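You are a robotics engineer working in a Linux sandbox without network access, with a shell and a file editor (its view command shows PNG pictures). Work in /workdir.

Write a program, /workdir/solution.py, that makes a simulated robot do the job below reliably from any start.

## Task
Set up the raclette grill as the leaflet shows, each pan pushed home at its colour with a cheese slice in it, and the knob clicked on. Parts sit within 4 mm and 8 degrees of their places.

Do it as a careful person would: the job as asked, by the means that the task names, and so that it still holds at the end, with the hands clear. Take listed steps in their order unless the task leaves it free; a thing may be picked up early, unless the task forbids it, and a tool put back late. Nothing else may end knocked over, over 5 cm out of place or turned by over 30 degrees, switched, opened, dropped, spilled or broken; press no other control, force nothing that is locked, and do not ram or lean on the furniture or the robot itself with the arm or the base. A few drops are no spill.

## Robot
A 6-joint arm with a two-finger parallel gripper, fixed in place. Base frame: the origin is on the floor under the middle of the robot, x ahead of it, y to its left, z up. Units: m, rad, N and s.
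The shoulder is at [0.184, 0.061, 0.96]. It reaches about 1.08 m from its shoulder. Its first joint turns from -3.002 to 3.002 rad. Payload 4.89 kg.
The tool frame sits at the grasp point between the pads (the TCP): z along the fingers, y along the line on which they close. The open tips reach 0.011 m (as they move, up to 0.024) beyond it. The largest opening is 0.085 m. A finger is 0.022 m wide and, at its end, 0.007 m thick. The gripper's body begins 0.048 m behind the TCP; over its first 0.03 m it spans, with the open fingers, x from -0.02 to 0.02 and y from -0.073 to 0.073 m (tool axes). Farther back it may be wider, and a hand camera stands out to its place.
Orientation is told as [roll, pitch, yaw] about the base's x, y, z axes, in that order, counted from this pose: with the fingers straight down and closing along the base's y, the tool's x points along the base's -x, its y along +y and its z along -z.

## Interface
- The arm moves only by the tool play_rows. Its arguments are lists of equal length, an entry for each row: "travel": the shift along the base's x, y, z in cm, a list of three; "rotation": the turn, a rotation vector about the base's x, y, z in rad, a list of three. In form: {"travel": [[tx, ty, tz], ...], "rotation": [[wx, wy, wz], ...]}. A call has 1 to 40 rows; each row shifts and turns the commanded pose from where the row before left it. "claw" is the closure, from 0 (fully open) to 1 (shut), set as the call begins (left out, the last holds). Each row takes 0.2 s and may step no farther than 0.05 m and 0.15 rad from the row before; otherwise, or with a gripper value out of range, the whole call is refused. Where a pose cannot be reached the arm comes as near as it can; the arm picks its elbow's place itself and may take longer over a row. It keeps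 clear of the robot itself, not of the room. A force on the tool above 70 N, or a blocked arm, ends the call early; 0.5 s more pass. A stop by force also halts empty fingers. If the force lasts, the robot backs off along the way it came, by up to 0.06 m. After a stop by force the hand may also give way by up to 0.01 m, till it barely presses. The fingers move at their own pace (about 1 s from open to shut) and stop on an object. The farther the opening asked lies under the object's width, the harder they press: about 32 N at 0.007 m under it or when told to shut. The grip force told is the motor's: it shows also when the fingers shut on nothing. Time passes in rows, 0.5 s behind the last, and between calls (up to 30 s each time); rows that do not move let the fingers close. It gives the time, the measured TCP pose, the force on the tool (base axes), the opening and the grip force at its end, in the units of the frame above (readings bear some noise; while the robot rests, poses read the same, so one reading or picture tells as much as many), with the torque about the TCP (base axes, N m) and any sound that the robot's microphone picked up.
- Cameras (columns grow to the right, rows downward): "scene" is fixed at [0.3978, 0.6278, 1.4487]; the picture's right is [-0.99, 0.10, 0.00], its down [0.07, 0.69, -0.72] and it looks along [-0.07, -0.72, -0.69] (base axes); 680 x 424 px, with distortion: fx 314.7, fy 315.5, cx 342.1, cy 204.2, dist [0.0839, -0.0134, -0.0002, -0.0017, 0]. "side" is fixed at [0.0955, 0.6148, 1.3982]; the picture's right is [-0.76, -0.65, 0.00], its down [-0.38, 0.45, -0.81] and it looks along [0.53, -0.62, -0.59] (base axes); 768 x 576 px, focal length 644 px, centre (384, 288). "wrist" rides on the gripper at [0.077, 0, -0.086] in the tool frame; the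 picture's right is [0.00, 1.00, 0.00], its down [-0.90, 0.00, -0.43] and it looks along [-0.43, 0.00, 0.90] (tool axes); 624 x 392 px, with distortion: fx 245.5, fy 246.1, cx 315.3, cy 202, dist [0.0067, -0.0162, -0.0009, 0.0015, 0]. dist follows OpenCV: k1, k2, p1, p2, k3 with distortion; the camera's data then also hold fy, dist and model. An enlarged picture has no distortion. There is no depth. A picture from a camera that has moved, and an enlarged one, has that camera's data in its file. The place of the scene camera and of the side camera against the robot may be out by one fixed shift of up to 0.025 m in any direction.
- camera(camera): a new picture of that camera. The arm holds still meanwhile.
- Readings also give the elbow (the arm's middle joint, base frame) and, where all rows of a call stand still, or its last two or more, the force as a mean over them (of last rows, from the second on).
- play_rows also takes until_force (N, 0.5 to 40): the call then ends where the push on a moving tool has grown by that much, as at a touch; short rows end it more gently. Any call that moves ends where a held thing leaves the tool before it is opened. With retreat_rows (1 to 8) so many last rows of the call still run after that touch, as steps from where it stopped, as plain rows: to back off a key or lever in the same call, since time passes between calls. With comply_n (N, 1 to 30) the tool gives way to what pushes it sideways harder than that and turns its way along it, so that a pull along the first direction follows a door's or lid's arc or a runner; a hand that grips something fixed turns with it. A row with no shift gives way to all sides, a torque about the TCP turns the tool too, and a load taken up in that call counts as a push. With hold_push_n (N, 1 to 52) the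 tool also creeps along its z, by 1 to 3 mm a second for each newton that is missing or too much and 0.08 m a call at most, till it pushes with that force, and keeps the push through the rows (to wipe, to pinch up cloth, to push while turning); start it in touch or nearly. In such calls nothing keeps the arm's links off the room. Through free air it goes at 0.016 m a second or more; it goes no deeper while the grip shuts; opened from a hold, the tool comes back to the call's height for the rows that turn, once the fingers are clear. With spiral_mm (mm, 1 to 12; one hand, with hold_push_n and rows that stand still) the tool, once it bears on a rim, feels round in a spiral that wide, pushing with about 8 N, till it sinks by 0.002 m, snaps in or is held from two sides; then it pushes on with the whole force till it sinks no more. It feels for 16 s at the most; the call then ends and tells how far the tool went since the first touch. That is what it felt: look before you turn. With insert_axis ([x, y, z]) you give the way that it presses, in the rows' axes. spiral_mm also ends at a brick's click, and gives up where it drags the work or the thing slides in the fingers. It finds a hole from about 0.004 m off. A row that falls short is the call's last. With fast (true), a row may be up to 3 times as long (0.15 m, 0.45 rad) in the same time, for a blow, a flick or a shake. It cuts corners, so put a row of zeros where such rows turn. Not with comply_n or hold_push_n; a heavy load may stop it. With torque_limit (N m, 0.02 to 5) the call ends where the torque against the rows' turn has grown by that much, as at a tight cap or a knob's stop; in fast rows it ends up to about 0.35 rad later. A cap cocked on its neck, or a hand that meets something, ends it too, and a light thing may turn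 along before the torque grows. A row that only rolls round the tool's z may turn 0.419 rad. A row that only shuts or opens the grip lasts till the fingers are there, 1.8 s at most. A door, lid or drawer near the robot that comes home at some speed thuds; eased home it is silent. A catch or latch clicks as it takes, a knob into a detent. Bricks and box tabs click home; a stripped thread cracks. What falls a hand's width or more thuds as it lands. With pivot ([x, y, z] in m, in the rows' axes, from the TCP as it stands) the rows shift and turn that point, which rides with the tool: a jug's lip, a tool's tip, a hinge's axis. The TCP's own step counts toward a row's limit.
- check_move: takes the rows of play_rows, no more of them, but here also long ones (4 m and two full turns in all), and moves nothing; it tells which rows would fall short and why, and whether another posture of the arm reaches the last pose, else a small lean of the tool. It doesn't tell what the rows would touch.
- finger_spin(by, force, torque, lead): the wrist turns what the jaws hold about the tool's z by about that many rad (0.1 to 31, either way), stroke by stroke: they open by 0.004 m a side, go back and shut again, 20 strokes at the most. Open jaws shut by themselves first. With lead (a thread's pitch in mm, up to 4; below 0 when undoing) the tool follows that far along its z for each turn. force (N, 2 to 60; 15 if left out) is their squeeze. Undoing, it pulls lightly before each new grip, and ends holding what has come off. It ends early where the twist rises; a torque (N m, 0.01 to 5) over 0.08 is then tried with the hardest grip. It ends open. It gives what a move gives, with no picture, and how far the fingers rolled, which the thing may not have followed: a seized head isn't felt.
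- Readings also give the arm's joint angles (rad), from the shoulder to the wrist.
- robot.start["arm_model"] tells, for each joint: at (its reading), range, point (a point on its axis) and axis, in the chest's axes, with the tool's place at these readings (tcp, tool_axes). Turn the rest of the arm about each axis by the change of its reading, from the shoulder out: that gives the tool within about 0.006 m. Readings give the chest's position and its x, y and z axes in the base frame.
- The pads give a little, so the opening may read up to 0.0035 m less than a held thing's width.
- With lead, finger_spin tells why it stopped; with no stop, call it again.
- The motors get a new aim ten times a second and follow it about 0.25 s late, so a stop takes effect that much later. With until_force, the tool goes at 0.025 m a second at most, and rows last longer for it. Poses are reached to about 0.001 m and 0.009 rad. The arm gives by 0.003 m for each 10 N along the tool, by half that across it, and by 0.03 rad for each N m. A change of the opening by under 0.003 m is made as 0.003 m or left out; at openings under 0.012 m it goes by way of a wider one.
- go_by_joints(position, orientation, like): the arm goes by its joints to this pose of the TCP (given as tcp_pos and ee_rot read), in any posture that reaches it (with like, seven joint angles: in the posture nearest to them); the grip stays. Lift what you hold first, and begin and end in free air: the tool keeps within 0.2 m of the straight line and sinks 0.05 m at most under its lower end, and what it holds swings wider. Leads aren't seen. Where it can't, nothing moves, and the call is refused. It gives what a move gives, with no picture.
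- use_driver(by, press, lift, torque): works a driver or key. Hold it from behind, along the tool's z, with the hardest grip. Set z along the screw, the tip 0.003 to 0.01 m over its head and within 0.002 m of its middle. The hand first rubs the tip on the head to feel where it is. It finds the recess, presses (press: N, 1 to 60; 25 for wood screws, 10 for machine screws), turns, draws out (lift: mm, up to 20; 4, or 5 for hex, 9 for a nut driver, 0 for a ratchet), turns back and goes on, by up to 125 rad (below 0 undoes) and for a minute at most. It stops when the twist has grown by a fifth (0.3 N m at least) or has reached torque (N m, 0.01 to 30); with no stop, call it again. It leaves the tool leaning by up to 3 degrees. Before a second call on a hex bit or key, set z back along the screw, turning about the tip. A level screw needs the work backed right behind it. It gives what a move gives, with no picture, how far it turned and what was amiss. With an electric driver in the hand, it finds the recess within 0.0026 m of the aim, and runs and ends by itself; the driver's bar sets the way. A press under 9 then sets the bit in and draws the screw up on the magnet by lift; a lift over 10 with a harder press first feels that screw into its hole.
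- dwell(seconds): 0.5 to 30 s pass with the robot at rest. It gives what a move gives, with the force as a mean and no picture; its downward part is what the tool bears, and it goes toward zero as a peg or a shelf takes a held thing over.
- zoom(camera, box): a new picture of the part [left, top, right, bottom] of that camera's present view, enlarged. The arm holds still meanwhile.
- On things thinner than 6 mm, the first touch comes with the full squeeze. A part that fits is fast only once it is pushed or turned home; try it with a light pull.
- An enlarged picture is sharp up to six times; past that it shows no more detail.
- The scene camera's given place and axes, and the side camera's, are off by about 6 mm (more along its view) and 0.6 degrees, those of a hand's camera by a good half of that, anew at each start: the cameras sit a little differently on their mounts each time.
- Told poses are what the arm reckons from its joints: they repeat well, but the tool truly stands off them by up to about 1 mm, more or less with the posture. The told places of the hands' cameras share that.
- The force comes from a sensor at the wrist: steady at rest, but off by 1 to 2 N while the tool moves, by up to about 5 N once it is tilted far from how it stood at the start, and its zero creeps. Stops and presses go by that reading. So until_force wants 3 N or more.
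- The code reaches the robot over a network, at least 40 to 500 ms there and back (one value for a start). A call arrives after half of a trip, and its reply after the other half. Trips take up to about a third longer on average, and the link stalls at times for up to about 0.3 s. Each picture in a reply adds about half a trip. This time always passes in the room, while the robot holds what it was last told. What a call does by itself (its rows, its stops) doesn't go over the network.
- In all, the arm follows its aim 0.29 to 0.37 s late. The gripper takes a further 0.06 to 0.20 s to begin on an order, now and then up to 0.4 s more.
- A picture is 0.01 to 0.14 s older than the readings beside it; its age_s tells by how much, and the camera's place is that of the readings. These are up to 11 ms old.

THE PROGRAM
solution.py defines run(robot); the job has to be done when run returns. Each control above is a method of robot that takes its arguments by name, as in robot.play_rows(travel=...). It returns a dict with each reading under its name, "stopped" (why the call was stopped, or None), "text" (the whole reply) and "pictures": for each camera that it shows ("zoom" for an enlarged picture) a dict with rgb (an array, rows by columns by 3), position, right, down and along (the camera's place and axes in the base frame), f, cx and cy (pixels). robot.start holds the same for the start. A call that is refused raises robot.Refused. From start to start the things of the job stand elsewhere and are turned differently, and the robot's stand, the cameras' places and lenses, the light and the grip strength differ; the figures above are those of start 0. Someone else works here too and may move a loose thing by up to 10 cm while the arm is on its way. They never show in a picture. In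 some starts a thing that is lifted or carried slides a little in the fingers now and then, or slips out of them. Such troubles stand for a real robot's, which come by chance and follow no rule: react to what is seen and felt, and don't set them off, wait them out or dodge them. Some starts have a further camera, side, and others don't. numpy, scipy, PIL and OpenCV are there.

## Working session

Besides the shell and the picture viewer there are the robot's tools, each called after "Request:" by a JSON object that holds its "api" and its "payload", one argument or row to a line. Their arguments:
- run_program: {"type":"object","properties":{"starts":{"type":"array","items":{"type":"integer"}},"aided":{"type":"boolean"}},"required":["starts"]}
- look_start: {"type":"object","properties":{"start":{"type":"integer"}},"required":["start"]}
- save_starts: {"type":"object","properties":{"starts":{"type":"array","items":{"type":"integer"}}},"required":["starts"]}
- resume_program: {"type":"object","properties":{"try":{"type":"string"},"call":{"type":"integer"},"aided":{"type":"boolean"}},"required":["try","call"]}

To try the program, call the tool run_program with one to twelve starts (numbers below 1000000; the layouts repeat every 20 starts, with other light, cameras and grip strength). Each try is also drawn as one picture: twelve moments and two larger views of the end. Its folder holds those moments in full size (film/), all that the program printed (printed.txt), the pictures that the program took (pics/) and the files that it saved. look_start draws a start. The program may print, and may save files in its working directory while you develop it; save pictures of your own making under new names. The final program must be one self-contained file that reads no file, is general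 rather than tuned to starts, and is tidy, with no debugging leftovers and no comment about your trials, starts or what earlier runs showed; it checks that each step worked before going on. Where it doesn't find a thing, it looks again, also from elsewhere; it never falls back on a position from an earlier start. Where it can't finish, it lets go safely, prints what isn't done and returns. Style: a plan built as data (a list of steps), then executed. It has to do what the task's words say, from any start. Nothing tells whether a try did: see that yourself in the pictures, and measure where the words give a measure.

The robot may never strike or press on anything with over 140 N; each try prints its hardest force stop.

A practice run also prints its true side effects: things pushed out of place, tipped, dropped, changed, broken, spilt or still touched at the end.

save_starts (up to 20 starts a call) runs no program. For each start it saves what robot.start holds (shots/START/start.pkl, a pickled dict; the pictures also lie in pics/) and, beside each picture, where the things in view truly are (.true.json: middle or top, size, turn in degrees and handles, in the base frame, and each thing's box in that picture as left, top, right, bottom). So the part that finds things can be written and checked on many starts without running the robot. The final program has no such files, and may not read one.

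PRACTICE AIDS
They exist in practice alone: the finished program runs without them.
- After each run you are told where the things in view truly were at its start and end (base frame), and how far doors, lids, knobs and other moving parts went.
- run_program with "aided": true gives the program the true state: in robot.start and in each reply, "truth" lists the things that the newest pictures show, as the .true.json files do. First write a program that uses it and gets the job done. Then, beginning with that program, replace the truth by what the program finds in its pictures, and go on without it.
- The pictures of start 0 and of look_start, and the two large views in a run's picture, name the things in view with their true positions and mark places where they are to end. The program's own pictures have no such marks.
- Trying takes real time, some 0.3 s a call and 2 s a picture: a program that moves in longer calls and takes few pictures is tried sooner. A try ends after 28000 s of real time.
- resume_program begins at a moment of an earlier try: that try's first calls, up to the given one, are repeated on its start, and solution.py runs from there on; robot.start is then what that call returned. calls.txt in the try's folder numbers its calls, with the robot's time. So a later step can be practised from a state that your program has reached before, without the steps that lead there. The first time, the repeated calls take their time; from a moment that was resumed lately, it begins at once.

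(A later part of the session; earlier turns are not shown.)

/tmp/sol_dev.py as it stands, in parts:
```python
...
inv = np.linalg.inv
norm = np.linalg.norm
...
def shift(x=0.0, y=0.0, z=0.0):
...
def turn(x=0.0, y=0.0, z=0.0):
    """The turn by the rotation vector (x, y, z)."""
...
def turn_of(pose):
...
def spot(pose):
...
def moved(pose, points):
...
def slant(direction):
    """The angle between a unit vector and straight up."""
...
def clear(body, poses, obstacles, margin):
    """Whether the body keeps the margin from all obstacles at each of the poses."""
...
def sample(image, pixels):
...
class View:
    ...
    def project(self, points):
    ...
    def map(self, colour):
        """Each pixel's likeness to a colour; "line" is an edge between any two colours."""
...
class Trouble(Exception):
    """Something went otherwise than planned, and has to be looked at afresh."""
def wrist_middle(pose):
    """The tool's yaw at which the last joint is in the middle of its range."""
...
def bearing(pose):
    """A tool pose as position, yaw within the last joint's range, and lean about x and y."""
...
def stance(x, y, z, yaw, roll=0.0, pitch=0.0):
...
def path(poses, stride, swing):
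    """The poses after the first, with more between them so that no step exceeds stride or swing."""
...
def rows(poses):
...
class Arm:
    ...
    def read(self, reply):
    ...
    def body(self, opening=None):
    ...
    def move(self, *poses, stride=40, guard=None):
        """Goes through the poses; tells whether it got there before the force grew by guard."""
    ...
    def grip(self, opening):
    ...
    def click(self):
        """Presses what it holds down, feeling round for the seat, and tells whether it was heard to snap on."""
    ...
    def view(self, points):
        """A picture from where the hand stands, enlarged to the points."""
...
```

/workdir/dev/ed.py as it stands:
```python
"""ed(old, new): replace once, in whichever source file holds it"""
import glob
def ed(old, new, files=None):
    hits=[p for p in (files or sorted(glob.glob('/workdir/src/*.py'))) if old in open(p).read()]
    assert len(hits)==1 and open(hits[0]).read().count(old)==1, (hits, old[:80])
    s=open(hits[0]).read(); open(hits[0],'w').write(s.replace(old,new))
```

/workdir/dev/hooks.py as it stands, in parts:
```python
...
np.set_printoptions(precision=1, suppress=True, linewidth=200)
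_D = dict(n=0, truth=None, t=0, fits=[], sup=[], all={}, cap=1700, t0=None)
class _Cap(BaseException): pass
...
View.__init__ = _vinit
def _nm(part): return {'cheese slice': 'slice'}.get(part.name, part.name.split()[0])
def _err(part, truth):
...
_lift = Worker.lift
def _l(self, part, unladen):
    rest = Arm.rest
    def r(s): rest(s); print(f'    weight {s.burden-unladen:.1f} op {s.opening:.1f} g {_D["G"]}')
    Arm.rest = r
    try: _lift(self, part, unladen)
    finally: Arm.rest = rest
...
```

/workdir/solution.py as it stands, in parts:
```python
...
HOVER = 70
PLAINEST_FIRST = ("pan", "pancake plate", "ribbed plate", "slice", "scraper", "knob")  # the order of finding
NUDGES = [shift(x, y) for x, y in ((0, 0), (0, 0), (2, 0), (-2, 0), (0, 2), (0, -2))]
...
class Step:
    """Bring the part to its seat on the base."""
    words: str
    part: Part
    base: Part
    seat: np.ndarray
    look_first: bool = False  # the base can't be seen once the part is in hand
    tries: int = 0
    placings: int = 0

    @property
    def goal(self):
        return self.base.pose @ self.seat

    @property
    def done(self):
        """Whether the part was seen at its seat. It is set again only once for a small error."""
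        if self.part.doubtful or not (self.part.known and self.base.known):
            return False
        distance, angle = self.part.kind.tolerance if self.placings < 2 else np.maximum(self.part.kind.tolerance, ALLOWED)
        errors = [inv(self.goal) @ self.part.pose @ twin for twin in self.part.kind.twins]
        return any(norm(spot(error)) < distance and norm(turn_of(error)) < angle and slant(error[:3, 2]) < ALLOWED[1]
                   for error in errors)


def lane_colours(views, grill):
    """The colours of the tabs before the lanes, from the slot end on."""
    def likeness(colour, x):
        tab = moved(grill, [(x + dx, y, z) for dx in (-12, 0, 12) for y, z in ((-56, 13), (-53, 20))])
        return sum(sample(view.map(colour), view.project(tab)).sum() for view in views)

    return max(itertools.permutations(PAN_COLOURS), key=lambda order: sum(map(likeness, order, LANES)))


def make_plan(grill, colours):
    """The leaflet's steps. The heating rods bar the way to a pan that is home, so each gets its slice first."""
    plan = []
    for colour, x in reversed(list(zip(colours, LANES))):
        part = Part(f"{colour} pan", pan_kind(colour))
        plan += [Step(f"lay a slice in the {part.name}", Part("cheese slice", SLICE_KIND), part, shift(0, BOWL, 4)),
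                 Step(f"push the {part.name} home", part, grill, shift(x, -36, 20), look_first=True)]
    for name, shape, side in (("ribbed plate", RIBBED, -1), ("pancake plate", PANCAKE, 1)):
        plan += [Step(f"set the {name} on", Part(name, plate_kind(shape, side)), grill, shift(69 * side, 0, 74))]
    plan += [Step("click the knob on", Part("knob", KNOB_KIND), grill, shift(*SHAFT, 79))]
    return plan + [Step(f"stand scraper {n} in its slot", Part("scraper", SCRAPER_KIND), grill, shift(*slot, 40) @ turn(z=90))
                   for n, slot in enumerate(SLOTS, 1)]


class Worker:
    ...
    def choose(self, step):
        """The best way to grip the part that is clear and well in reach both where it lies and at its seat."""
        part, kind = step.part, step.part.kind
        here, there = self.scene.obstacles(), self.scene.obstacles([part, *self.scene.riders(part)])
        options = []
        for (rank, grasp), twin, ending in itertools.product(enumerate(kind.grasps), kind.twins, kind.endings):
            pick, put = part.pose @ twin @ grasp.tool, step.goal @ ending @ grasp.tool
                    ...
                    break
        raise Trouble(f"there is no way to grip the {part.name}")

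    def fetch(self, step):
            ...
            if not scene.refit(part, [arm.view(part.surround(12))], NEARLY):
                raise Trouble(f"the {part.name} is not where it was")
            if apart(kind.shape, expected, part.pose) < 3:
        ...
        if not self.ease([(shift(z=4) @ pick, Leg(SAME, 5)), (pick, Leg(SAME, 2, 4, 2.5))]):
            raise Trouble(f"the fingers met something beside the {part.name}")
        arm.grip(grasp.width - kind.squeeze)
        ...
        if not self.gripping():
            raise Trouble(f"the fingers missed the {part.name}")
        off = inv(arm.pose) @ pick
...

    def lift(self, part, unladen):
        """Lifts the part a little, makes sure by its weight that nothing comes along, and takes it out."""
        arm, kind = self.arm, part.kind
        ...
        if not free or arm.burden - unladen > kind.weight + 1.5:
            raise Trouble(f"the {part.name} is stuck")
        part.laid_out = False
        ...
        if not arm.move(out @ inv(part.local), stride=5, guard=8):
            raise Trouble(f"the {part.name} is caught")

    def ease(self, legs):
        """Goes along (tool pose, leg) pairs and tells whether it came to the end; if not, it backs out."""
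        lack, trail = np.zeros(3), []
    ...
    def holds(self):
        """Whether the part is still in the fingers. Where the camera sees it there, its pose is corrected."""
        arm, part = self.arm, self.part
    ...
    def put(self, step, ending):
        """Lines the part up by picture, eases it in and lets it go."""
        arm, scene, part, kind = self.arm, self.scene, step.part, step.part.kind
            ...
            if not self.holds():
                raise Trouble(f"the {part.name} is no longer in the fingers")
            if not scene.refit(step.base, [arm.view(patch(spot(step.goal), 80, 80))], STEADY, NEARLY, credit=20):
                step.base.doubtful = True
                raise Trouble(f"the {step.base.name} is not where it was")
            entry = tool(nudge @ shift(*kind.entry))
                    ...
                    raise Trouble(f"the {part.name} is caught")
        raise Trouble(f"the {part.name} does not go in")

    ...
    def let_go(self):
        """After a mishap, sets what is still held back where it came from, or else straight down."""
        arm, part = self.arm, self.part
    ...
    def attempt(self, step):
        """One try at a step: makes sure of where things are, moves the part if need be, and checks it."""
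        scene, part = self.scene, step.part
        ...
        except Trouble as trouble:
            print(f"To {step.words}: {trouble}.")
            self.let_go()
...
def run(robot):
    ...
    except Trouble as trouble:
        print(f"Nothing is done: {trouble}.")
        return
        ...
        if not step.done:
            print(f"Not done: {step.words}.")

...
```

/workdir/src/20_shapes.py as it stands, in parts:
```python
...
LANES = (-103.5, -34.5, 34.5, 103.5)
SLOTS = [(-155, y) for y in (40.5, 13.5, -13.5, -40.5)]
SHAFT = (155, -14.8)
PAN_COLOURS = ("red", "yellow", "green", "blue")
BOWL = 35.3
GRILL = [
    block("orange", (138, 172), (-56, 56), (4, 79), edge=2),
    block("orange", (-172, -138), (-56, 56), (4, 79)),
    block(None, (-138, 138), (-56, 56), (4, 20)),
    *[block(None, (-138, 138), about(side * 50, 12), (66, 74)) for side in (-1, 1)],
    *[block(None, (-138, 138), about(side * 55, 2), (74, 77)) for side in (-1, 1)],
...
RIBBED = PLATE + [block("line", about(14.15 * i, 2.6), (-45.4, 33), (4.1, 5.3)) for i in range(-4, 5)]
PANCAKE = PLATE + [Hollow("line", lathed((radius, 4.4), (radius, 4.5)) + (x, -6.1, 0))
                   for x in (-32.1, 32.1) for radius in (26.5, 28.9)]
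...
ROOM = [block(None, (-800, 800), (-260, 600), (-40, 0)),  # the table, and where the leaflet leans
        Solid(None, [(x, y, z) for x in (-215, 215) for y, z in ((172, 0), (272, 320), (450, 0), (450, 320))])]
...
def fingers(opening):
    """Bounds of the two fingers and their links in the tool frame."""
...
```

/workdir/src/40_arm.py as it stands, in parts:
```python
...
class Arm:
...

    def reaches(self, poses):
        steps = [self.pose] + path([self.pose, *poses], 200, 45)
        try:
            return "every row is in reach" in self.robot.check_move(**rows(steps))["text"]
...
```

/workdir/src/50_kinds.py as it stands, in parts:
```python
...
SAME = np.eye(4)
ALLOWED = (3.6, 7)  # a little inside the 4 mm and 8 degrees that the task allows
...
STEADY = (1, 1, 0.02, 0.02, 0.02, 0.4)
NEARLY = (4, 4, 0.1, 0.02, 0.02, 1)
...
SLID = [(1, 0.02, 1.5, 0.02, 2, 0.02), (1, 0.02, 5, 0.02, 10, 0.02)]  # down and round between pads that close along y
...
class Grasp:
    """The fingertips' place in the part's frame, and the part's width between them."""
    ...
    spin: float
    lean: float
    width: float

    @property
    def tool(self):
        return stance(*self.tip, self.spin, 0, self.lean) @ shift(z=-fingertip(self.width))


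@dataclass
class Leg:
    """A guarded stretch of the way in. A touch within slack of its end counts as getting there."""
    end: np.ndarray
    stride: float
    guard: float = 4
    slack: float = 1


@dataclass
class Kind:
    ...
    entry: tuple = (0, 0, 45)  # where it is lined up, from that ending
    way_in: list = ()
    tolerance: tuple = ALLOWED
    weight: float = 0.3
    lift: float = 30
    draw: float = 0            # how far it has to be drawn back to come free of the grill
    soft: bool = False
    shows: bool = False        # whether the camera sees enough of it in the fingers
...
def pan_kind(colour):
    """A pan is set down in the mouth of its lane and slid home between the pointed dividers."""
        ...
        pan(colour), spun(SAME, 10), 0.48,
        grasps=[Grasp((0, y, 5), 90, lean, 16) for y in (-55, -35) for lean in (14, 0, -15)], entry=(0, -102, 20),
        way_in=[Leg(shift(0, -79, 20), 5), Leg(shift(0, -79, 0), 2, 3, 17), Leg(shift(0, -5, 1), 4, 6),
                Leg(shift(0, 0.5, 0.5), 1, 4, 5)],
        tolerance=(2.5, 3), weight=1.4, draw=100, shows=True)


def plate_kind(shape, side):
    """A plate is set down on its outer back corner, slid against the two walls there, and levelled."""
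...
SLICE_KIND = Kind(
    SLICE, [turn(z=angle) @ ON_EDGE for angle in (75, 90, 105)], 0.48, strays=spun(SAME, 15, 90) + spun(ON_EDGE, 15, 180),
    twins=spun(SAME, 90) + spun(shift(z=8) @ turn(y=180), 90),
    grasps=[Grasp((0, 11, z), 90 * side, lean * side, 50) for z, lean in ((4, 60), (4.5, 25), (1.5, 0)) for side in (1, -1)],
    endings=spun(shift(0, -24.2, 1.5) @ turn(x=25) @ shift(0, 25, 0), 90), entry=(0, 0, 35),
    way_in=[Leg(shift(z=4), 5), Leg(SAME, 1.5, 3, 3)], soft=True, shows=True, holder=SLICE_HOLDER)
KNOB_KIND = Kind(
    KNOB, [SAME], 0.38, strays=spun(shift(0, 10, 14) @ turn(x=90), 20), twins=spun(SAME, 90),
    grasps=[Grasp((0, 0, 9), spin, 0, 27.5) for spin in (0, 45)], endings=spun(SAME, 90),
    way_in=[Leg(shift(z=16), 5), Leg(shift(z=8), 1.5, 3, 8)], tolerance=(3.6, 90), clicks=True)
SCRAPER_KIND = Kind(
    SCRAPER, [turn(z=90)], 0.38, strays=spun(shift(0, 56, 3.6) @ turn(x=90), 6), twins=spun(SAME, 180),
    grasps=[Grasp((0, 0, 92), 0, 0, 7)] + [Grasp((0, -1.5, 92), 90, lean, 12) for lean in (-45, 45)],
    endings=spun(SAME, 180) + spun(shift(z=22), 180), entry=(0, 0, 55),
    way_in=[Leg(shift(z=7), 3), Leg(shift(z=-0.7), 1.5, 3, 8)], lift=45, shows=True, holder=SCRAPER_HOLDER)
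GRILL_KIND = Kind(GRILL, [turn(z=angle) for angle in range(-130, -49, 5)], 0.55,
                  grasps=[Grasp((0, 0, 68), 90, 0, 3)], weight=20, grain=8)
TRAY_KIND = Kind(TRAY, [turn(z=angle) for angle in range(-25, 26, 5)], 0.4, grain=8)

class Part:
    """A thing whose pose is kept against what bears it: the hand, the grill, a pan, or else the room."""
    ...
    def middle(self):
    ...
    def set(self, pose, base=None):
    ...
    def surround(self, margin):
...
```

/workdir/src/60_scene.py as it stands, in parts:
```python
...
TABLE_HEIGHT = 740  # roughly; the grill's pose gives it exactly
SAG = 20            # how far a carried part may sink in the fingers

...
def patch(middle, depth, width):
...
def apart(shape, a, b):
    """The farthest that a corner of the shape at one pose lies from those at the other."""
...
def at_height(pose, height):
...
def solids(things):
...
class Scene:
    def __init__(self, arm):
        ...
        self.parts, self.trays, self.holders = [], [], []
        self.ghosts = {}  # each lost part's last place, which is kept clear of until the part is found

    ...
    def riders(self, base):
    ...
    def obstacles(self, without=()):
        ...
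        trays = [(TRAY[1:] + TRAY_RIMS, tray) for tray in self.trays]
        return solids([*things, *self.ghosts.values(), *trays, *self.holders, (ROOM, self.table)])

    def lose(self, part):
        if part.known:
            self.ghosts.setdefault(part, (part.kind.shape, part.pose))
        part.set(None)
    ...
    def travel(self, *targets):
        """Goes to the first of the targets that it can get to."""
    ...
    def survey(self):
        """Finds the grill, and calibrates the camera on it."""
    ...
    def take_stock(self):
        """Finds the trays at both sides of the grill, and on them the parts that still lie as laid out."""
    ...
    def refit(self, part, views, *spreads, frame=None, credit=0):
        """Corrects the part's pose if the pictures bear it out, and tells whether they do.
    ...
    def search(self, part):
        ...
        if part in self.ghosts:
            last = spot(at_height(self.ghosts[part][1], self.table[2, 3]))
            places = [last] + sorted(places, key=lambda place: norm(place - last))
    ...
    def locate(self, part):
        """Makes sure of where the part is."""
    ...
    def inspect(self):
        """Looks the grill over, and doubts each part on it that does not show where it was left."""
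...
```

```bash
cd /workdir/dev; export OMP_NUM_THREADS=1; python - <<'E'
from ed import ed
# ---- kinds
ed('''    lean: float
    width: float

''','''    lean: float
    width: float
    short: float = 0  # how far before its seat the part has to be let go, lest the hand meet the grill

''')
ed('''    way_in: list = ()
    tolerance''','''    way_in: list = ()
    way_home: list = ()        # the rest of the way, along a lane in which it can also be gripped anew
    tolerance''')
ed('''    draw: float = 0            # how far it has to be drawn back to come free of the grill
''','''    lane: float = 0            # how far it has to be drawn back to come free of the grill
''')
ed('''        grasps=[Grasp((0, y, 5), 90, lean, 16) for y in (-55, -35) for lean in (14, 0, -15)], entry=(0, -102, 20),
        way_in=[Leg(shift(0, -79, 20), 5), Leg(shift(0, -79, 0), 2, 3, 17), Leg(shift(0, -5, 1), 4, 6),
                Leg(shift(0, 0.5, 0.5), 1, 4, 5)],
        tolerance=(2.5, 3), weight=1.4, draw=100, shows=True)
''','''        grasps=[Grasp((0, y, 5), 90, lean, 16) for y in (-55, -35) for lean in (14, 0, -15)]
        + [Grasp((0, -55, 7.5), 90, lean, 16, short=32) for lean in (25, 32)], entry=(0, -102, 28),
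        way_in=[Leg(shift(0, -79, 28), 3, 3), Leg(shift(0, -79, 0), 2, 5, 27), Leg(shift(0, -32, 1), 4, 6)],
        way_home=[Leg(shift(0, -5, 1), 4, 6), Leg(shift(0, 0, 0.5), 1, 4, 5)], tolerance=(2.5, 3), weight=1.4, lane=100)
''')
ed('''GRILL_KIND = Kind(GRILL, [turn(z=angle) for angle in range(-130, -49, 5)], 0.55,
                  grasps=[Grasp((0, 0, 68), 90, 0, 3)], weight=20, grain=8)
''','''GRILL_KIND = Kind(GRILL, [turn(z=angle) for angle in range(-130, -49, 5)], 0.55, grain=8)
''')
# ---- arm
ed('''    def reaches(self, poses):
        steps = [self.pose] + path([self.pose, *poses], 200, 45)
''','''    @property
    def pads(self):
        """The middle of the pads, with y along their line of closing and x level."""
        pose = self.pose @ shift(z=12)
        level = np.cross(pose[:3, 1], (0, 0, 1))
        pose[:3, 0], pose[:3, 2] = level / norm(level), np.cross(level / norm(level), pose[:3, 1])
        return pose

    def reaches(self, poses):
        for stride in (30, 45, 70, 110, 200):
            steps = [self.pose] + path([self.pose, *poses], stride, stride / 4)
            if len(steps) <= 41:
                break
''')
# ---- scene
ed("SAG = 20 ","SAG = 30 ")
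ed("self.ghosts = {}  # each lost part's last place, which is kept clear of until the part is found",
   "self.ghosts = {}  # where each lost part and its riders were last, kept clear of until it is found")
ed("return solids([*things, *self.ghosts.values(), *trays, *self.holders, (ROOM, self.table)])",
   "return solids(itertools.chain(things, *self.ghosts.values(), trays, self.holders, [(ROOM, self.table)]))")
ed("self.ghosts.setdefault(part, (part.kind.shape, part.pose))","self.ghosts.setdefault(part, [(each.kind.shape, each.pose) for each in (part, *self.riders(part))])")
ed("self.ghosts[part][1], self.table","self.ghosts[part][0][1], self.table")
E
cat > ../src/70_job.py <<'E'
# ---------------------------------------------------------------- the job

TRIES = 7
HOVER = 70
SOFT_SQUEEZE = 3.6
PLAINEST_FIRST = ("pan", "pancake plate", "ribbed plate", "slice", "scraper", "knob")  # the order of finding
NUDGES = [shift(x, y) for x, y in ((0, 0), (0, 0), (2, 0), (-2, 0), (0, 2), (0, -2))]


@dataclass(eq=False)
class Step:
    """Bring the part to its seat on the base."""
    words: str
    part: Part
    base: Part
    seat: np.ndarray
    look_first: bool = False  # the base can't be seen once the part is in hand
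    tries: int = 0

    @property
    def goal(self):
        return self.base.pose @ self.seat

    @property
    def done(self):
        """Whether the part was seen at its seat. After three tries, what the task allows is good enough."""
        if self.part.doubtful or not (self.part.known and self.base.known):
            return False
        distance, angle = self.part.kind.tolerance if self.tries < 3 else np.maximum(self.part.kind.tolerance, ALLOWED)
        errors = [inv(self.goal) @ self.part.pose @ twin for twin in self.part.kind.twins]
        return any(norm(spot(error)) < distance and norm(turn_of(error)) < angle and slant(error[:3, 2]) < ALLOWED[1]
                   for error in errors)

    @property
    def under_way(self):
        """Whether the part lies in its lane, so that it only has to be slid home."""
        error = inv(self.goal) @ self.part.pose
        return (abs(spot(error)) < (6, self.part.kind.lane, 3)).all() and norm(turn_of(error)) < 12


def lane_colours(views, grill):
    """The colours of the tabs before the lanes, from the slot end on."""
    def likeness(colour, x):
        tab = moved(grill, [(x + dx, y, z) for dx in (-12, 0, 12) for y, z in ((-56, 13), (-53, 20))])
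        return sum(sample(view.map(colour), view.project(tab)).sum() for view in views)

    return max(itertools.permutations(PAN_COLOURS), key=lambda order: sum(map(likeness, order, LANES)))


def make_plan(grill, colours):
    """The leaflet's steps. The heating rods bar the way to a pan that is home, so each gets its slice first."""
    plan = []
    for colour, x in reversed(list(zip(colours, LANES))):
        part = Part(f"{colour} pan", pan_kind(colour))
        plan += [Step(f"lay a slice in the {part.name}", Part("cheese slice", SLICE_KIND), part, shift(0, BOWL, 4)),
                 Step(f"push the {part.name} home", part, grill, shift(x, -BOWL, 20), look_first=True)]
    for name, shape, side in (("ribbed plate", RIBBED, -1), ("pancake plate", PANCAKE, 1)):
        plan += [Step(f"set the {name} on", Part(name, plate_kind(shape, side)), grill, shift(69 * side, 0, 74))]
    plan += [Step("click the knob on", Part("knob", KNOB_KIND), grill, shift(*SHAFT, 79))]
    return plan + [Step(f"stand scraper {n} in its slot", Part("scraper", SCRAPER_KIND), grill, shift(*slot, 40) @ turn(z=90))
                   for n, slot in enumerate(SLOTS, 1)]


class Worker:
    def __init__(self, scene):
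        self.scene, self.arm = scene, scene.arm
        self.part, self.grasp, self.origin = None, None, None  # what was gripped last, how, and where
        self.arm.still_holds = self.holds

    def choose(self, step):
        """The best way to grip the part that is clear and well in reach both where it lies and at its seat."""
        part, kind, sliding = step.part, step.part.kind, step.under_way
        here, there = self.scene.obstacles(), self.scene.obstacles([part, *self.scene.riders(part)])
        options = []
        for (rank, grasp), twin, ending in itertools.product(enumerate(kind.grasps), kind.twins, kind.endings):
            pick, put = part.pose @ twin @ grasp.tool, step.goal @ shift(y=-grasp.short) @ ending @ grasp.tool
            leans = [slant(-tool[:3, 2]) for tool in (pick, put)]
            twists = [abs(bearing(tool)[3] - wrist_middle(tool)) for tool in (pick, put)]
            if max(leans) < 52 and max(twists) < 160 and not (sliding and grasp.short):
                swing = abs(bearing(pick)[3] - bearing(put)[3])
                options.append((30 * rank + sum(leans) / 2 + 2 * ending[2, 3] + (swing + sum(twists)) / 20,
                                grasp, twin, ending, pick, put))
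        for _, grasp, twin, ending, pick, put in sorted(options, key=lambda option: option[0]):
            entry = step.goal @ shift(*kind.entry) @ ending @ grasp.tool
            way = [shift(z=HOVER) @ pick, shift(5, 0, 20) @ entry, shift(-5) @ entry, at_height(entry, put[2, 3])]
            for spare in (16, 7):
                if clear(self.arm.body(grasp.width + spare), [shift(z=z) @ pick for z in (0, 15, 30, 50)], here, 0.2):
                    if clear(self.arm.body(grasp.width + 6), [put], there, 0.2) and self.arm.reaches(
                            [shift(5, 0, HOVER) @ pick, shift(-5) @ pick, *([] if sliding else way), put]):
                        return grasp, twin, ending, spare
                    break
        raise Trouble(f"there is no way to grip the {part.name}")

    def take(self, step):
        """Grips the part where it lies, and tells how it is to end."""
        arm, scene, part, kind = self.arm, self.scene, step.part, step.part.kind
        arm.grip(85)
        for _ in range(3):
            grasp, twin, ending, spare = self.choose(step)
            expected, part.doubtful = part.pose, True
            scene.travel(*[shift(z=HOVER + more) @ part.pose @ twin @ grasp.tool for more in (0, 40)])
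            if not scene.refit(part, [arm.view(part.surround(12))], NEARLY):
                raise Trouble(f"the {part.name} is not where it was")
            if apart(kind.shape, expected, part.pose) < 3:
                break
        part.set(part.pose @ twin, part.base)
        pick, self.unladen = part.pose @ grasp.tool, arm.burden
        arm.grip(grasp.width + spare)
        arm.move(shift(z=35) @ pick)
        if not self.ease([(shift(z=4) @ pick, Leg(SAME, 5)), (pick, Leg(SAME, 2, 4, 2.5))]):
            raise Trouble(f"the fingers met something beside the {part.name}")
        arm.grip(grasp.width - SOFT_SQUEEZE if kind.soft else 0)
        self.part, self.grasp, self.origin = part, grasp, part.pose
        if not self.gripping():
            raise Trouble(f"the fingers missed the {part.name}")
        off = inv(arm.pose) @ pick
        part.set(arm.pose @ shift(*spot(off) * (1, 0, 1)) @ turn(y=turn_of(off)[1]) @ inv(grasp.tool), arm)
        for rider in scene.riders(part):
            rider.doubtful = True
        return ending

    def lift(self, part):
        """Lifts the part a little, makes sure by its weight that nothing comes along, and takes it out."""
        arm, kind = self.arm, part.kind
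        free = arm.move(shift(z=8) @ arm.pose, stride=3, guard=8)
        arm.rest()
        if not free or arm.burden - self.unladen > kind.weight + 1.5:
            raise Trouble(f"the {part.name} is stuck")
        part.laid_out = False
        out = shift(z=kind.lift - 8) @ part.pose
        if kind.lane and not clear(kind.shape, [out], solids([(GRILL, self.scene.grill.pose)]), 1):
            out = part.pose @ shift(y=-kind.lane)
        if not arm.move(out @ inv(part.local), stride=5, guard=8):
            raise Trouble(f"the {part.name} is caught")

    def ease(self, legs):
        """Goes along (tool pose, leg) pairs and tells whether it came to the end; if not, it backs out."""
        lack, trail = np.zeros(3), []
        for target, leg in legs:
            trail.append(self.arm.pose)
            if not self.arm.move(shift(*lack) @ target, stride=leg.stride, guard=leg.guard):
                short = spot(self.arm.pose) - spot(target) - lack
                if norm(short) > leg.slack:
                    self.arm.move(*reversed(trail), stride=5, guard=10)
                    return False
                lack[2] += short[2]
        return True

    def gripping(self):
        """Whether the fingers stand as they would on the part. Soft cheese gives way to any opening."""
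        excess = self.arm.opening - self.grasp.width
        return excess < 2 and (excess > -4 or self.part.kind.soft)

    def holds(self):
        """Whether the part is still in the fingers. Where the camera sees it there, its pose is corrected."""
        arm, part = self.arm, self.part
        if part is None or part.base is not arm:
            return False
        arm.rest()
        seen = self.gripping() and part.kind.shows and self.scene.refit(
            part, [arm.view(part.surround(12))], *SLID, frame=arm.pads, credit=10)
        return seen or self.gripping() and not part.kind.soft

    def put(self, step, ending):
        """Lines the part up by picture, eases it in and lets it go."""
        arm, scene, part, kind = self.arm, self.scene, step.part, step.part.kind

        def tool(offset):
            return step.goal @ offset @ ending @ inv(part.local)

        legs = [*kind.way_in, *([] if self.grasp.short else kind.way_home)]
        for nudge in NUDGES:
            scene.travel(tool(shift(*kind.entry)))
            if not self.holds():
                raise Trouble(f"the {part.name} is no longer in the fingers")
            if not scene.refit(step.base, [arm.view(patch(spot(step.goal), 80, 80))], STEADY, NEARLY, credit=20):
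                raise Trouble(f"the {step.base.name} is not where it was")
            entry = tool(nudge @ shift(*kind.entry))
            arm.move(entry, stride=10)
            if self.ease([(tool(nudge @ leg.end), leg) for leg in legs]):
                if not kind.clicks or arm.click():
                    return self.leave(step)
                if not arm.move(entry, stride=5, guard=8):
                    raise Trouble(f"the {part.name} is caught")
        raise Trouble(f"the {part.name} does not go in")

    def slide(self, step):
        """Slides a part home that lies in its lane."""
        if not self.ease([(step.goal @ leg.end @ inv(step.part.local), leg) for leg in step.part.kind.way_home]):
            raise Trouble(f"the {step.part.name} does not go home")
        self.leave(step)

    def leave(self, step):
        step.part.set(step.goal @ shift(y=-self.grasp.short), step.base)
        self.release()

    def release(self):
        self.arm.grip(self.arm.opening + 12)
        self.arm.move(shift(z=35) @ self.arm.pose, stride=10)

    def let_go(self):
        """After a mishap, sets what is still held back where it came from, or else straight down."""
        arm, part = self.arm, self.part
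        if self.holds():
            rest = self.origin @ inv(part.local)
            try:
                if norm(spot(arm.pose) - spot(rest)) > part.kind.lift + 1:
                    self.scene.travel(shift(z=part.kind.lift) @ rest)
            except Trouble:
                rest = shift(z=self.scene.table[2, 3] - part.surround(0)[:, 2].min()) @ arm.pose
            with suppress(Trouble):
                if not any(self.ease([(nudge @ rest, Leg(SAME, 2, 3, 6))]) for nudge in NUDGES[1:]):
                    arm.move(rest, stride=2, guard=3)
        if part is not None and part.base is arm:
            near = norm(spot(part.pose) - spot(self.origin)) < 10
            part.set(self.origin if near else part.pose)
            if part.laid_out:  # its tray may have come along, so the trays are gone over anew
                self.scene.lose(part)
        with suppress(Trouble):
            self.release()

    def attempt(self, step):
        """One try at a step: makes sure of where things are, moves the part if need be, and checks it."""
        scene, part = self.scene, step.part
        step.base.doubtful |= step.look_first
        try:
            for thing in (scene.grill, step.base, part):
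                scene.locate(thing)
            if step.under_way and not step.done:
                self.take(step)
                self.slide(step)
            elif not step.done:
                ending = self.take(step)
                self.lift(part)
                self.put(step, ending)
            scene.locate(part)
        except Trouble as trouble:
            print(f"To {step.words}: {trouble}.")
            self.let_go()
            step.base.doubtful = True
        step.tries += 1

    def carry_out(self, plan):
        while step := next((step for step in plan if not step.done and step.tries < TRIES), None):
            self.attempt(step)


def run(robot):
    scene = Scene(Arm(robot))
    try:
        plan = make_plan(scene.grill, lane_colours(scene.survey(), scene.grill.pose))
        scene.parts = [step.part for name in PLAINEST_FIRST for step in plan if step.part.name.endswith(name)]
        scene.take_stock()
    except Trouble as trouble:
        print(f"Nothing is done: {trouble}.")
        return
    worker = Worker(scene)
    worker.carry_out(plan)
    with suppress(Trouble):
        scene.inspect()
    worker.carry_out(plan)
    with suppress(Trouble):
        scene.travel(*[stance(500, y, scene.table[2, 3] + 330, 0) for y in (0, -200)])
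    for step in plan:
        if not step.done:
            print(f"Not done: {step.words}.")
E
python - <<'E'
from ed import ed
ed('''        self.arm.still_holds = self.holds
''','''        self.unladen, self.arm.still_holds = 0, self.holds
''')
E
sed -i 's/def _l(self, part, unladen):/def _l(self, part):/; s/s.burden-unladen/s.burden-self.unladen/; s/try: _lift(self, part, unladen)/try: _lift(self, part)/; s/cap=1700/cap=2600/' hooks.py; cat devbuild.sh
```

```text
#!/bin/bash
cd /workdir && cat src/[0-9]*.py dev/hooks.py "$@" > solution.py && python -c "import solution"
```

```bash
cd /workdir/dev; cat > x4.py <<'E'

# experiment: slice widths, droop, halfway insertion
_mp = make_plan
def make_plan(g, c): return _mp(g, c)[:8]
Scene.inspect = lambda s: None
_take = Worker.take
_X = dict(n=0, p=0)
def _tk(self, step):
    global SOFT_SQUEEZE
    k = step.part.kind
    if k.soft:
        _X['n'] += 1; SOFT_SQUEEZE = [4, 5, 5.7, 6.5][(_X['n']-1) % 4]
    elif step.tries == 0:
        _X['p'] += 1
        G = list(k.grasps)
        if _X['p'] == 1: k.grasps = G[-2:-1] + G
        if _X['p'] == 2: k.grasps = G[-1:] + G
        if _X['p'] >= 3: k.grasps = [Grasp((0, -55, 5), 90, 14-(12 if _X['p'] == 3 else 20), 16)] + G
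    e = _take(self, step)
    if k.soft: print('    SQUEEZE', SOFT_SQUEEZE, 'op', round(self.arm.opening, 1), 'g', _D['G'])
    elif step.tries == 0 and _X['p'] >= 3:
        a = 12 if _X['p'] == 3 else 20; P = self.arm.pads; ax = step.part.pose[:3, 0]; c = spot(P)
        self.fake = shift(*c) @ turn(*(a*ax)) @ shift(*-c); _X['fake'] = inv(self.arm.pose) @ self.fake @ self.arm.pose; k.grasps = G
    return e
Worker.take = _tk
_put = Worker.put
def _pt(self, step, ending):
    if 'fake' in _X:
        F = _X.pop('fake'); step.part.local = F @ step.part.local; self.origin = self.origin @ inv(inv(F) @ step.part.local) @ step.part.local if False else self.origin; print('    FAKE droop')
    return _put(self, step, ending)
Worker.put = _pt
PLAINEST_FIRST = ("pan", "slice")
E
cd ..; dev/devbuild.sh dev/x4.py; cat dev/l.sh
```

```text
#!/bin/bash
# brief log: only troubles
for d in /workdir/runs/$1*; do echo "== $(basename $d)"; grep -v '^$' $d/printed.txt | grep -E "^To |^Not|try [2-9]|FAIL|MISSING|UNDONE|Error|^end|heard.*thud|stopped" | cut -c1-${2:-150} | head -${3:-14}; done
```

Request:
{"api": "run_program", "payload": {
  "starts": [1,3],
  "aided": true
}}

```text
start 1: the program ran to its end; ended at 1052 s after 563 calls; force stops 0; side effects: none; picture: runs/021_start1/film.png
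truly, at the start (base frame, m): raclette grill middle [0.468, 0.044, 0.784], turned -88.0 degrees; red raclette pan middle [0.379, 0.325, 0.755], turned 0.0 degrees; yellow raclette pan middle [0.458, 0.325, 0.755], turned 0.0 degrees; green raclette pan middle [0.537, 0.325, 0.755], turned 0.0 degrees; blue raclette pan middle [0.616, 0.325, 0.755], turned 0.0 degrees; raclette slice middle [0.393, 0.447, 0.771], turned -90.0 degrees; raclette slice middle [0.603, 0.447, 0.771], turned -90.0 degrees; raclette slice middle [0.463, 0.447, 0.771], turned -90.0 degrees; raclette slice middle [0.533, 0.447, 0.771], turned -90.0 degrees; ribbed plate middle [0.548, -0.25, 0.76], turned -90.0 degrees; pancake plate middle [0.411, -0.25, 0.76], turned -90.0 degrees; cheese scraper middle [0.562, -0.373, 0.802], turned -90.0 degrees; cheese scraper middle [0.506, -0.373, 0.802], turned -90.0 degrees; cheese scraper middle [0.45, -0.373, 0.802], turned -90.0 degrees; cheese scraper middle [0.394, -0.373, 0.802], turned -90.0 degrees; heat knob middle [0.623, -0.37, 0.756], turned -90.0 degrees
truly, at the end (base frame, m): raclette grill middle [0.474, 0.044, 0.784], turned -90.0 degrees; red raclette pan middle [0.438, 0.148, 0.769], turned -90.0 degrees; yellow raclette pan middle [0.437, 0.078, 0.769], turned -90.0 degrees; green raclette pan middle [0.438, 0.01, 0.769], turned -90.0 degrees; blue raclette pan middle [0.438, -0.059, 0.769], turned -90.0 degrees; raclette slice middle [0.473, -0.059, 0.768], turned 179.0 degrees; raclette slice middle [0.476, 0.149, 0.768], turned -179.0 degrees; raclette slice middle [0.473, 0.01, 0.768], turned -179.0 degrees; raclette slice middle [0.474, 0.078, 0.768], turned 180.0 degrees; ribbed plate middle [0.548, -0.25, 0.76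], turned -90.0 degrees; pancake plate middle [0.411, -0.25, 0.76], turned -90.0 degrees; cheese scraper middle [0.562, -0.373, 0.802], turned -90.0 degrees; cheese scraper middle [0.506, -0.373, 0.802], turned -90.0 degrees; cheese scraper middle [0.45, -0.373, 0.802], turned -90.0 degrees; cheese scraper middle [0.394, -0.373, 0.802], turned -90.0 degrees; heat knob middle [0.623, -0.37, 0.756], turned -90.0 degrees

start 3: the program ran to its end; ended at 780 s after 498 calls; force stops 0; side effects: none; picture: runs/021_start3/film.png
truly, at the start (base frame, m): raclette grill middle [0.503, 0.04, 0.784], turned -90.0 degrees; red raclette pan middle [0.38, 0.325, 0.755], turned 0.0 degrees; yellow raclette pan middle [0.459, 0.325, 0.755], turned 0.0 degrees; green raclette pan middle [0.538, 0.325, 0.755], turned 0.0 degrees; blue raclette pan middle [0.617, 0.324, 0.755], turned 0.0 degrees; raclette slice middle [0.393, 0.447, 0.771], turned -90.0 degrees; raclette slice middle [0.603, 0.447, 0.771], turned -90.0 degrees; raclette slice middle [0.463, 0.447, 0.771], turned -90.0 degrees; raclette slice middle [0.533, 0.447, 0.771], turned -90.0 degrees; ribbed plate middle [0.548, -0.25, 0.76], turned -90.0 degrees; pancake plate middle [0.409, -0.234, 0.76], turned -176.0 degrees; cheese scraper middle [0.562, -0.373, 0.802], turned -90.0 degrees; cheese scraper middle [0.506, -0.373, 0.802], turned -90.0 degrees; cheese scraper middle [0.45, -0.373, 0.802], turned -90.0 degrees; cheese scraper middle [0.393, -0.373, 0.802], turned -90.0 degrees; heat knob middle [0.623, -0.37, 0.756], turned -90.0 degrees
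truly, at the end (base frame, m): raclette grill middle [0.504, 0.04, 0.784], turned -91.0 degrees; red raclette pan middle [0.47, 0.143, 0.769], turned -90.0 degrees; yellow raclette pan middle [0.467, 0.073, 0.769], turned -91.0 degrees; green raclette pan middle [0.469, 0.006, 0.769], turned -90.0 degrees; blue raclette pan middle [0.467, -0.064, 0.769], turned -91.0 degrees; raclette slice middle [0.502, -0.064, 0.768], turned 178.0 degrees; raclette slice middle [0.509, 0.143, 0.768], turned 180.0 degrees; raclette slice middle [0.504, 0.007, 0.768], turned 179.0 degrees; raclette slice middle [0.503, 0.074, 0.768], turned -180.0 degrees; ribbed plate middle [0.548, -0.25, 0.76], turned -90.0 degrees; pancake plate middle [0.409, -0.234, 0.76], turned -176.0 degrees; cheese scraper middle [0.562, -0.373, 0.802], turned -90.0 degrees; cheese scraper middle [0.506, -0.373, 0.802], turned -90.0 degrees; cheese scraper middle [0.45, -0.373, 0.802], turned -90.0 degrees; cheese scraper middle [0.393, -0.373, 0.802], turned -90.0 degrees; heat knob middle [0.623, -0.37, 0.756], turned -90.0 degrees
```

```bash
cd /workdir/runs; grep -v '^$' 021_start1/printed.txt | grep -v "fit study\|fit fetch\|stock\|fit put" | cut -c1-170; grep -h "SQUEEZE\|^To\|^\[" 021_start3/printed.txt | cut -c1-120
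```

```text
    shows sup 0.84 at [468.  45. 740.]
    shows sup 0.77 at [469.  45. 740.]
    shows sup 0.85 at [468.  45. 740.]
    shows sup 0.79 at [468.  44. 740.]
    shows sup 0.91 at [468.  45. 740.]
    shows sup 0.80 at [468.  45. 740.]
    shows sup 0.87 at [468.  45. 740.]
    shows sup 0.90 at [468.  45. 740.]
    shows sup 0.87 at [469.  45. 740.]
[101s] mount [ 3.  -0.9  2.2] [-0.1  0.3 -0.5] grill [468.2  44.6 740.3] -87.7 trays [(array([498., 360., 740.]), np.float64(0.1)), (array([ 499., -282.,  740.]), np.floa
[101s] lay a slice in the blue pan try 1
    choose 0 pick [383. 447. 801.   0.  -0. -30.] put [637. 360. 788.  -0.   0.  35.] 16
    fit take slice v[16] sup 0.92 d [-0.1  0.6 -0. ] [-0.  -0.  -0.1] err [0.7 0.6 0.3] yaw 0.1 tilt 90.0/90
    SQUEEZE 4 op 45.1 g 2.8
    weight 0.6 op 45.1 g 1.5
    fit holds slice v[17] sup 0.87 d [ 0.1  0.  -0.3] [-0.   0.7  0. ] err [0.8 0.1 0. ] yaw 0.5 tilt 24.4/24
    DONE [ 0.1 -0.3  0. ] [ 0.  -0.  -0.2]
[170s] push the blue pan home try 1
    choose 0 pick [617. 280. 776.  90.  -0.  25.] put [392. -62. 790.   2.   0.  25.] 16
    fit take blue v[23] sup 0.88 d [-0.3  0.1  0. ] [ 0.  -0.   0.2] err [-0.1  0.2  0.3] yaw -0.0 tilt 0.0/0
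    weight 1.7 op 16.1 g 31.1
    UNDONE [  0.4 -32.4   0. ] [-0.  -0.  -0.3]
[249s] push the blue pan home try 2
    choose 1 pick [355. -63. 789.   2.   0.  14.] put [388. -62. 789.   2.   0.  14.] 16
    fit take blue v[29] sup 0.65->0.66#5 d [-0.1  0.2 -0. ] [-0.  0. -0.] err [0.3 0.6 0.2] yaw -0.0 tilt 0.0/0
    move 1/4N free short [-0.1  0.  -0.4] F [-1.6, -0.4, -1.5] op 16.1 g 31.1
    DONE [-0.5 -0.3  0. ] [ 0.  -0.  -0.1]
[304s] lay a slice in the green pan try 1
    choose 0 pick [453. 447. 801.   0.  -0. -30.] put [558. 360. 788.  -1.   0.  35.] 16
    fit take slice v[32] sup 0.92 d [-0.4  0.5 -0. ] [-0.  -0.  -0.1] err [0.5 0.6 0.3] yaw 0.0 tilt 90.0/90
    SQUEEZE 5 op 44.4 g 1.6
    weight 1.0 op 44.4 g 2.2
    fit holds slice v[33] sup 0.86 d [-0.3  0.  -0.2] [-0.   0.2  0. ] err [0.9 0.4 0.5] yaw 0.3 tilt 24.6/25
    DONE [-0.3  0.3  0. ] [-0.  -0.   0.5]
[364s] push the green pan home try 1
    choose 0 pick [538. 283. 775.  90.  -0.  32.] put [392.   7. 788.   2.   0.  32.] 16
    fit take green v[39] sup 0.86 d [-0.4 -0.3  0. ] [-0.   0.   0.3] err [-0.3 -0.2  0.3] yaw 0.1 tilt 0.0/0
    weight 1.7 op 16.1 g 32.1
    UNDONE [ -0.4 -31.3  -0.1] [-0.3 -0.1  0.1]
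[442s] push the green pan home try 2
    choose 1 pick [354.   6. 789.   2.  -0.  14.] put [385.   7. 789.   2.   0.  14.] 16
    fit take green v[45] sup 0.67->0.68#5 d [-0.1  0.4 -0. ] [0.  0.  0.1] err [0.7 0.4 0.1] yaw 0.4 tilt 0.3/0
    move 1/4N free short [0.  0.2 0.3] F [-0.6, -0.1, -1.5] op 16.1 g 32.4
    DONE [-0.3  0.4  0. ] [-0.1 -0.  -0.2]
[498s] lay a slice in the yellow pan try 1
    choose 0 pick [523. 447. 801.   0.   0. -30.] put [479. 360. 788.  -0.   0.  35.] 16
    fit take slice v[48] sup 0.92 d [-0.2  0.6 -0. ] [-0.  -0.  -0.1] err [0.7 0.5 0.3] yaw 0.0 tilt 90.0/90
    SQUEEZE 5.7 op 45.1 g 2.5
    weight 1.7 op 45.1 g 1.7
    fit holds slice v[49] sup 0.90 d [-0.2  0.  -0.3] [-0.   0.2  0. ] err [ 0.7  0.7 -0.3] yaw -0.3 tilt 24.8/25
    DONE [ 0.3 -0.3  0. ] [ 0.  -0.  -0.3]
[558s] push the yellow pan home try 1
    choose 1 pick [459. 276. 775.  90.  -0.  14.] put [382.  76. 789.   2.   0.  14.] 16
    fit take yellow v[55] sup 0.86 d [-0.1 -0.1  0. ] [-0.  -0.   0.2] err [-0.1  0.2  0.4] yaw -0.1 tilt 0.0/0
    weight 0.6 op 16.1 g 31.5
    FAKE droop
    move 2/5N TOUCH short [-1.1 -0.4 21.5] F [-1.1, 0.1, -2.9] op 16.1 g 31.6
    move 1/4N free short [-0.5 -0.6 -0.2] F [-1.4, -0.1, -2.0] op 16.1 g 31.6
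    UNDONE [ 0.  -4.7  0. ] [-0.   0.  -0.2]
[640s] push the yellow pan home try 2
    choose 0 pick [377.  76. 789.   2.   0.  14.] put [382.  76. 789.   2.   0.  14.] 16
    fit take yellow v[61] sup 0.64->0.65#2 d [ 0.5  0.4 -0. ] [-0.  -0.  -0.1] err [1.  0.9 0.2] yaw -0.1 tilt 0.0/0
    move 1/4N free short [-0.4 -0.8 -0.4] F [-0.6, -0.3, -1.8] op 16.1 g 31.8
    DONE [-0.3 -0.2  0.3] [-0.1  0.1  0.1]
[694s] lay a slice in the red pan try 1
    choose 0 pick [593. 447. 801.   0.  -0. -30.] put [399. 360. 788.   0.   0.  35.] 16
    fit take slice v[64] sup 0.90 d [-0.2  0.6 -0. ] [-0. -0. -0.] err [0.7 0.4 0.3] yaw 0.1 tilt 90.0/90
    SQUEEZE 6.5 op 42.9 g 4.1
    weight 0.7 op 42.9 g 3.9
    fit holds slice v[65] sup 0.88 d [-0.1  0.  -0.3] [-0.   0.1  0. ] err [0.8 0.4 0.6] yaw 0.3 tilt 24.4/25
    DONE [-0.5  1.1  0. ] [-0. -0.  1.]
[754s] push the red pan home try 1
    choose 1 pick [380. 276. 775.  90.  -0.  14.] put [379. 145. 789.   2.   0.  14.] 16
    fit take red v[71] sup 0.86 d [-0.2 -0.1  0. ] [-0. -0. -0.] err [-0.3  0.2  0.4] yaw -0.0 tilt 0.0/0
    weight 0.7 op 16.1 g 32.2
    FAKE droop
    move 2/5N TOUCH short [-1.6  0.1 15.7] F [-2.6, -0.1, -3.0] op 16.1 g 31.7
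    move 4/6N TOUCH short [-48.   -1.4  -1.2] F [-1.4, 0.2, -2.7] op 16.1 g 31.6
    move 2/5N TOUCH short [-1.3  0.4  8.8] F [-2.5, -0.3, -2.0] op 16.1 g 31.8
    move 4/6N TOUCH short [-47.6  -1.8  -1.2] F [-1.7, 0.1, -3.4] op 16.1 g 32.1
    move 2/5N TOUCH short [-0.3  0.5  8.8] F [-3.0, 0.5, -3.7] op 16.1 g 31.7
    move 4/6N TOUCH short [-46.7  -1.1  -1.4] F [-0.7, 0.0, -3.2] op 16.1 g 32.0
    move 4/6N TOUCH short [-46.6  -1.9  -0.6] F [-0.7, -0.4, -3.1] op 16.1 g 31.4
    move 4/6N TOUCH short [-46.8  -2.1  -1.1] F [-0.6, -0.7, -2.3] op 16.1 g 31.2
    move 4/6N TOUCH short [-41.6  -0.5  -1.7] F [-1.1, -0.1, -3.5] op 16.1 g 32.2
To push the red pan home: the red pan does not go in.
    UNDONE [-180.2  -41.8  -13.8] [-0.  -0.  87.7]
[928s] lay a slice in the red pan try 2
    DONE [-0.6  2.7  0. ] [-0.  -0.   0.9]
[961s] push the red pan home try 2
    choose 0 pick [380. 275. 775.  90.  -0.  14.] put [389. 147. 789.   0.   0.  14.] 16
    fit take red v[84] sup 0.87 d [-0.1 -0.2  0. ] [-0.  -0.   0.1] err [0.1 0.4 0.4] yaw -0.1 tilt 0.0/0
    weight 1.5 op 16.1 g 31.7
    move 1/4N free short [-0.2  0.4 -0.2] F [-1.4, 0.4, -2.9] op 16.1 g 31.9
    DONE [-0.7  0.6  0.7] [ 0.8 -0.1 -0.2]
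end 1051.8 cpu 42.121238035 
[81s] mount [ 2.3 -1.3  3.1] [ 0.1  0.1 -0.1] grill [502.8  39.4 739.9] -90.0 trays [(array([497., 360., 740.]), np.floa
[81s] lay a slice in the blue pan try 1
    SQUEEZE 4 op 46.7 g 1.2
[140s] push the blue pan home try 1
[208s] push the blue pan home try 2
[256s] lay a slice in the green pan try 1
    SQUEEZE 5 op 48.3 g 5.5
[307s] push the green pan home try 1
[375s] push the green pan home try 2
[423s] lay a slice in the yellow pan try 1
    SQUEEZE 5.7 op 45.1 g 1.8
[473s] push the yellow pan home try 1
[544s] lay a slice in the red pan try 1
    SQUEEZE 6.5 op 47.7 g 7.7
[595s] push the red pan home try 1
[726s] push the red pan home try 2
```

```bash
cd /workdir/runs; grep -h -A2 "SQUEEZE" 021_start3/printed.txt | cut -c1-140; grep -h "TOUCH\|^To" 021_start3/printed.txt | cut -c1-120; grep -rl "broken" --include=*.txt --include=*.json . | head; ls 021_start3
```

```text
    SQUEEZE 4 op 46.7 g 1.2
    weight 0.8 op 46.4 g 1.3
    fit holds slice v[17] sup 0.88 d [-1.  -0.   1.4] [ 0.  -2.9 -0. ] err [ 0.  -0.3  0.6] yaw -0.4 tilt 28.0/30
--
    SQUEEZE 5 op 48.3 g 5.5
    weight 0.6 op 45.4 g 2.0
    fit holds slice v[33] sup 0.93 d [ 0.5 -0.   0.4] [ 0.   0.1 -0. ] err [ 0.1 -0.1  0.1] yaw 0.4 tilt 24.9/25
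--
    SQUEEZE 5.7 op 45.1 g 1.8
    weight 0.1 op 45.1 g 1.8
    fit holds slice v[49] sup 0.93 d [ 0.2 -0.  -0.3] [ 0. -0. -0.] err [-0.2 -0.4  0.8] yaw 0.5 tilt 25.2/25
--
    SQUEEZE 6.5 op 47.7 g 7.7
    weight 0.5 op 44.2 g 3.0
    fit holds slice v[60] sup 0.94 d [-0.3 -0.   0.4] [-0.   0.4  0. ] err [ 0.7 -0.2 -0.3] yaw 0.1 tilt 24.7/25
    move 2/5N TOUCH short [-0.8  0.4 16.6] F [-2.0, -0.7, -2.2] op 16.0 g 22.9
    move 4/6N TOUCH short [-47.4   0.4  -0.5] F [-1.0, -0.9, -2.1] op 16.0 g 22.8
    move 2/5N TOUCH short [-0.7 -0.4 13.9] F [-2.2, 0.0, -2.4] op 16.0 g 22.6
    move 4/6N TOUCH short [-47.2  -0.4  -0.6] F [-0.4, -0.7, -1.2] op 16.0 g 22.9
    move 2/5N TOUCH short [-0.2 -0.3 14. ] F [-1.1, -0.6, -2.3] op 16.0 g 22.7
    move 4/6N TOUCH short [-46.5  -0.2  -1.1] F [-0.8, -0.5, -1.7] op 16.0 g 22.6
    move 2/5N TOUCH short [-1.6 -0.5  4.4] F [-1.2, -0.6, -2.0] op 16.0 g 22.9
    move 4/6N TOUCH short [-48.5   0.1  -1.3] F [-1.6, -0.6, -2.4] op 16.0 g 23.0
    move 2/5N TOUCH short [-0.3 -0.6 14.9] F [-0.9, -0.8, -1.5] op 16.0 g 23.2
    move 1/4N TOUCH short [-4.4 -0.3  0.3] F [-1.9, -0.8, -0.6] op 16.0 g 22.3
calls.txt
film
film.png
fits.pk
pics
printed.txt
solution.py
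v001.pk
v002.pk
v003.pk
v004.pk
v005.pk
v006.pk
v007.pk
v008.pk
v009.pk
v010.pk
v011.pk
v012.pk
v013.pk
v014.pk
v015.pk
v016.pk
v017.pk
v018.pk
v019.pk
v020.pk
v021.pk
v022.pk
v023.pk
v024.pk
v025.pk
v026.pk
v027.pk
v028.pk
v029.pk
v030.pk
v031.pk
v032.pk
v033.pk
v034.pk
v035.pk
v036.pk
v037.pk
v038.pk
v039.pk
v040.pk
v041.pk
v042.pk
v043.pk
v044.pk
v045.pk
v046.pk
v047.pk
v048.pk
v049.pk
v050.pk
v051.pk
v052.pk
v053.pk
v054.pk
v055.pk
v056.pk
v057.pk
v058.pk
v059.pk
v060.pk
v061.pk
v062.pk
v063.pk
v064.pk
v065.pk
v066.pk
v067.pk
v068.pk
v069.pk
v070.pk
v071.pk
v072.pk
v073.pk
v074.pk
v075.pk
v076.pk
v077.pk
v078.pk
```

```bash
cd /workdir/dev; python - <<'E'
from ed import ed
ed("SOFT_SQUEEZE = 3.6","SOFT_SQUEEZE = 4.5")
ed("""        self.part, self.grasp, self.origin = part, grasp, part.pose
""","""        arm.rest()
        self.part, self.grasp, self.origin = part, grasp, part.pose
""")
E
cat > x5.py <<'E'

# experiment: forced drops
_D['cap'] = 4000
_X = dict(rng=None, seen={})
DROPS = ('slice', 'pan', 'plate', 'knob', 'scraper')
_travel = Scene.travel
def _tr(self, *targets):
    load = [p for p in self.parts if p.base is self.arm]
    if _X['rng'] is None:
        _X['rng'] = r = np.random.default_rng(int(self.arm.lens['f']*1000)); _X['at'] = dict(slice=r.integers(4), pan=r.integers(4), plate=r.integers(2), knob=0, scraper=r.integers(4))
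    if load and _sys._getframe(1).f_code.co_name == 'put':
        k = load[0].name.split()[-1]; L = _X['seen'].setdefault(k, [])
        if load[0] not in L:
            L.append(load[0])
            if k in DROPS and len(L)-1 == _X['at'][k]:
                way = next(filter(None, map(self.route, targets))); st = path([self.arm.pose]+way, 25, 6); n = _X['rng'].integers(1, len(st))
                self.arm.read(self.arm.robot.play_rows(**rows(([self.arm.pose]+st[:n])[:41]))); op = self.arm.opening
                self.arm.grip(op+8); self.arm.grip(op if k == 'slice' else 0)
                print('    DROP', load[0].name, n, '/', len(st), load[0].middle.round())
                if not self.arm.still_holds(): raise Trouble('it slipped out of the fingers')
    return _travel(self, *targets)
Scene.travel = _tr
E
cd ..; dev/devbuild.sh dev/x5.py
```

```text
(no output)
```

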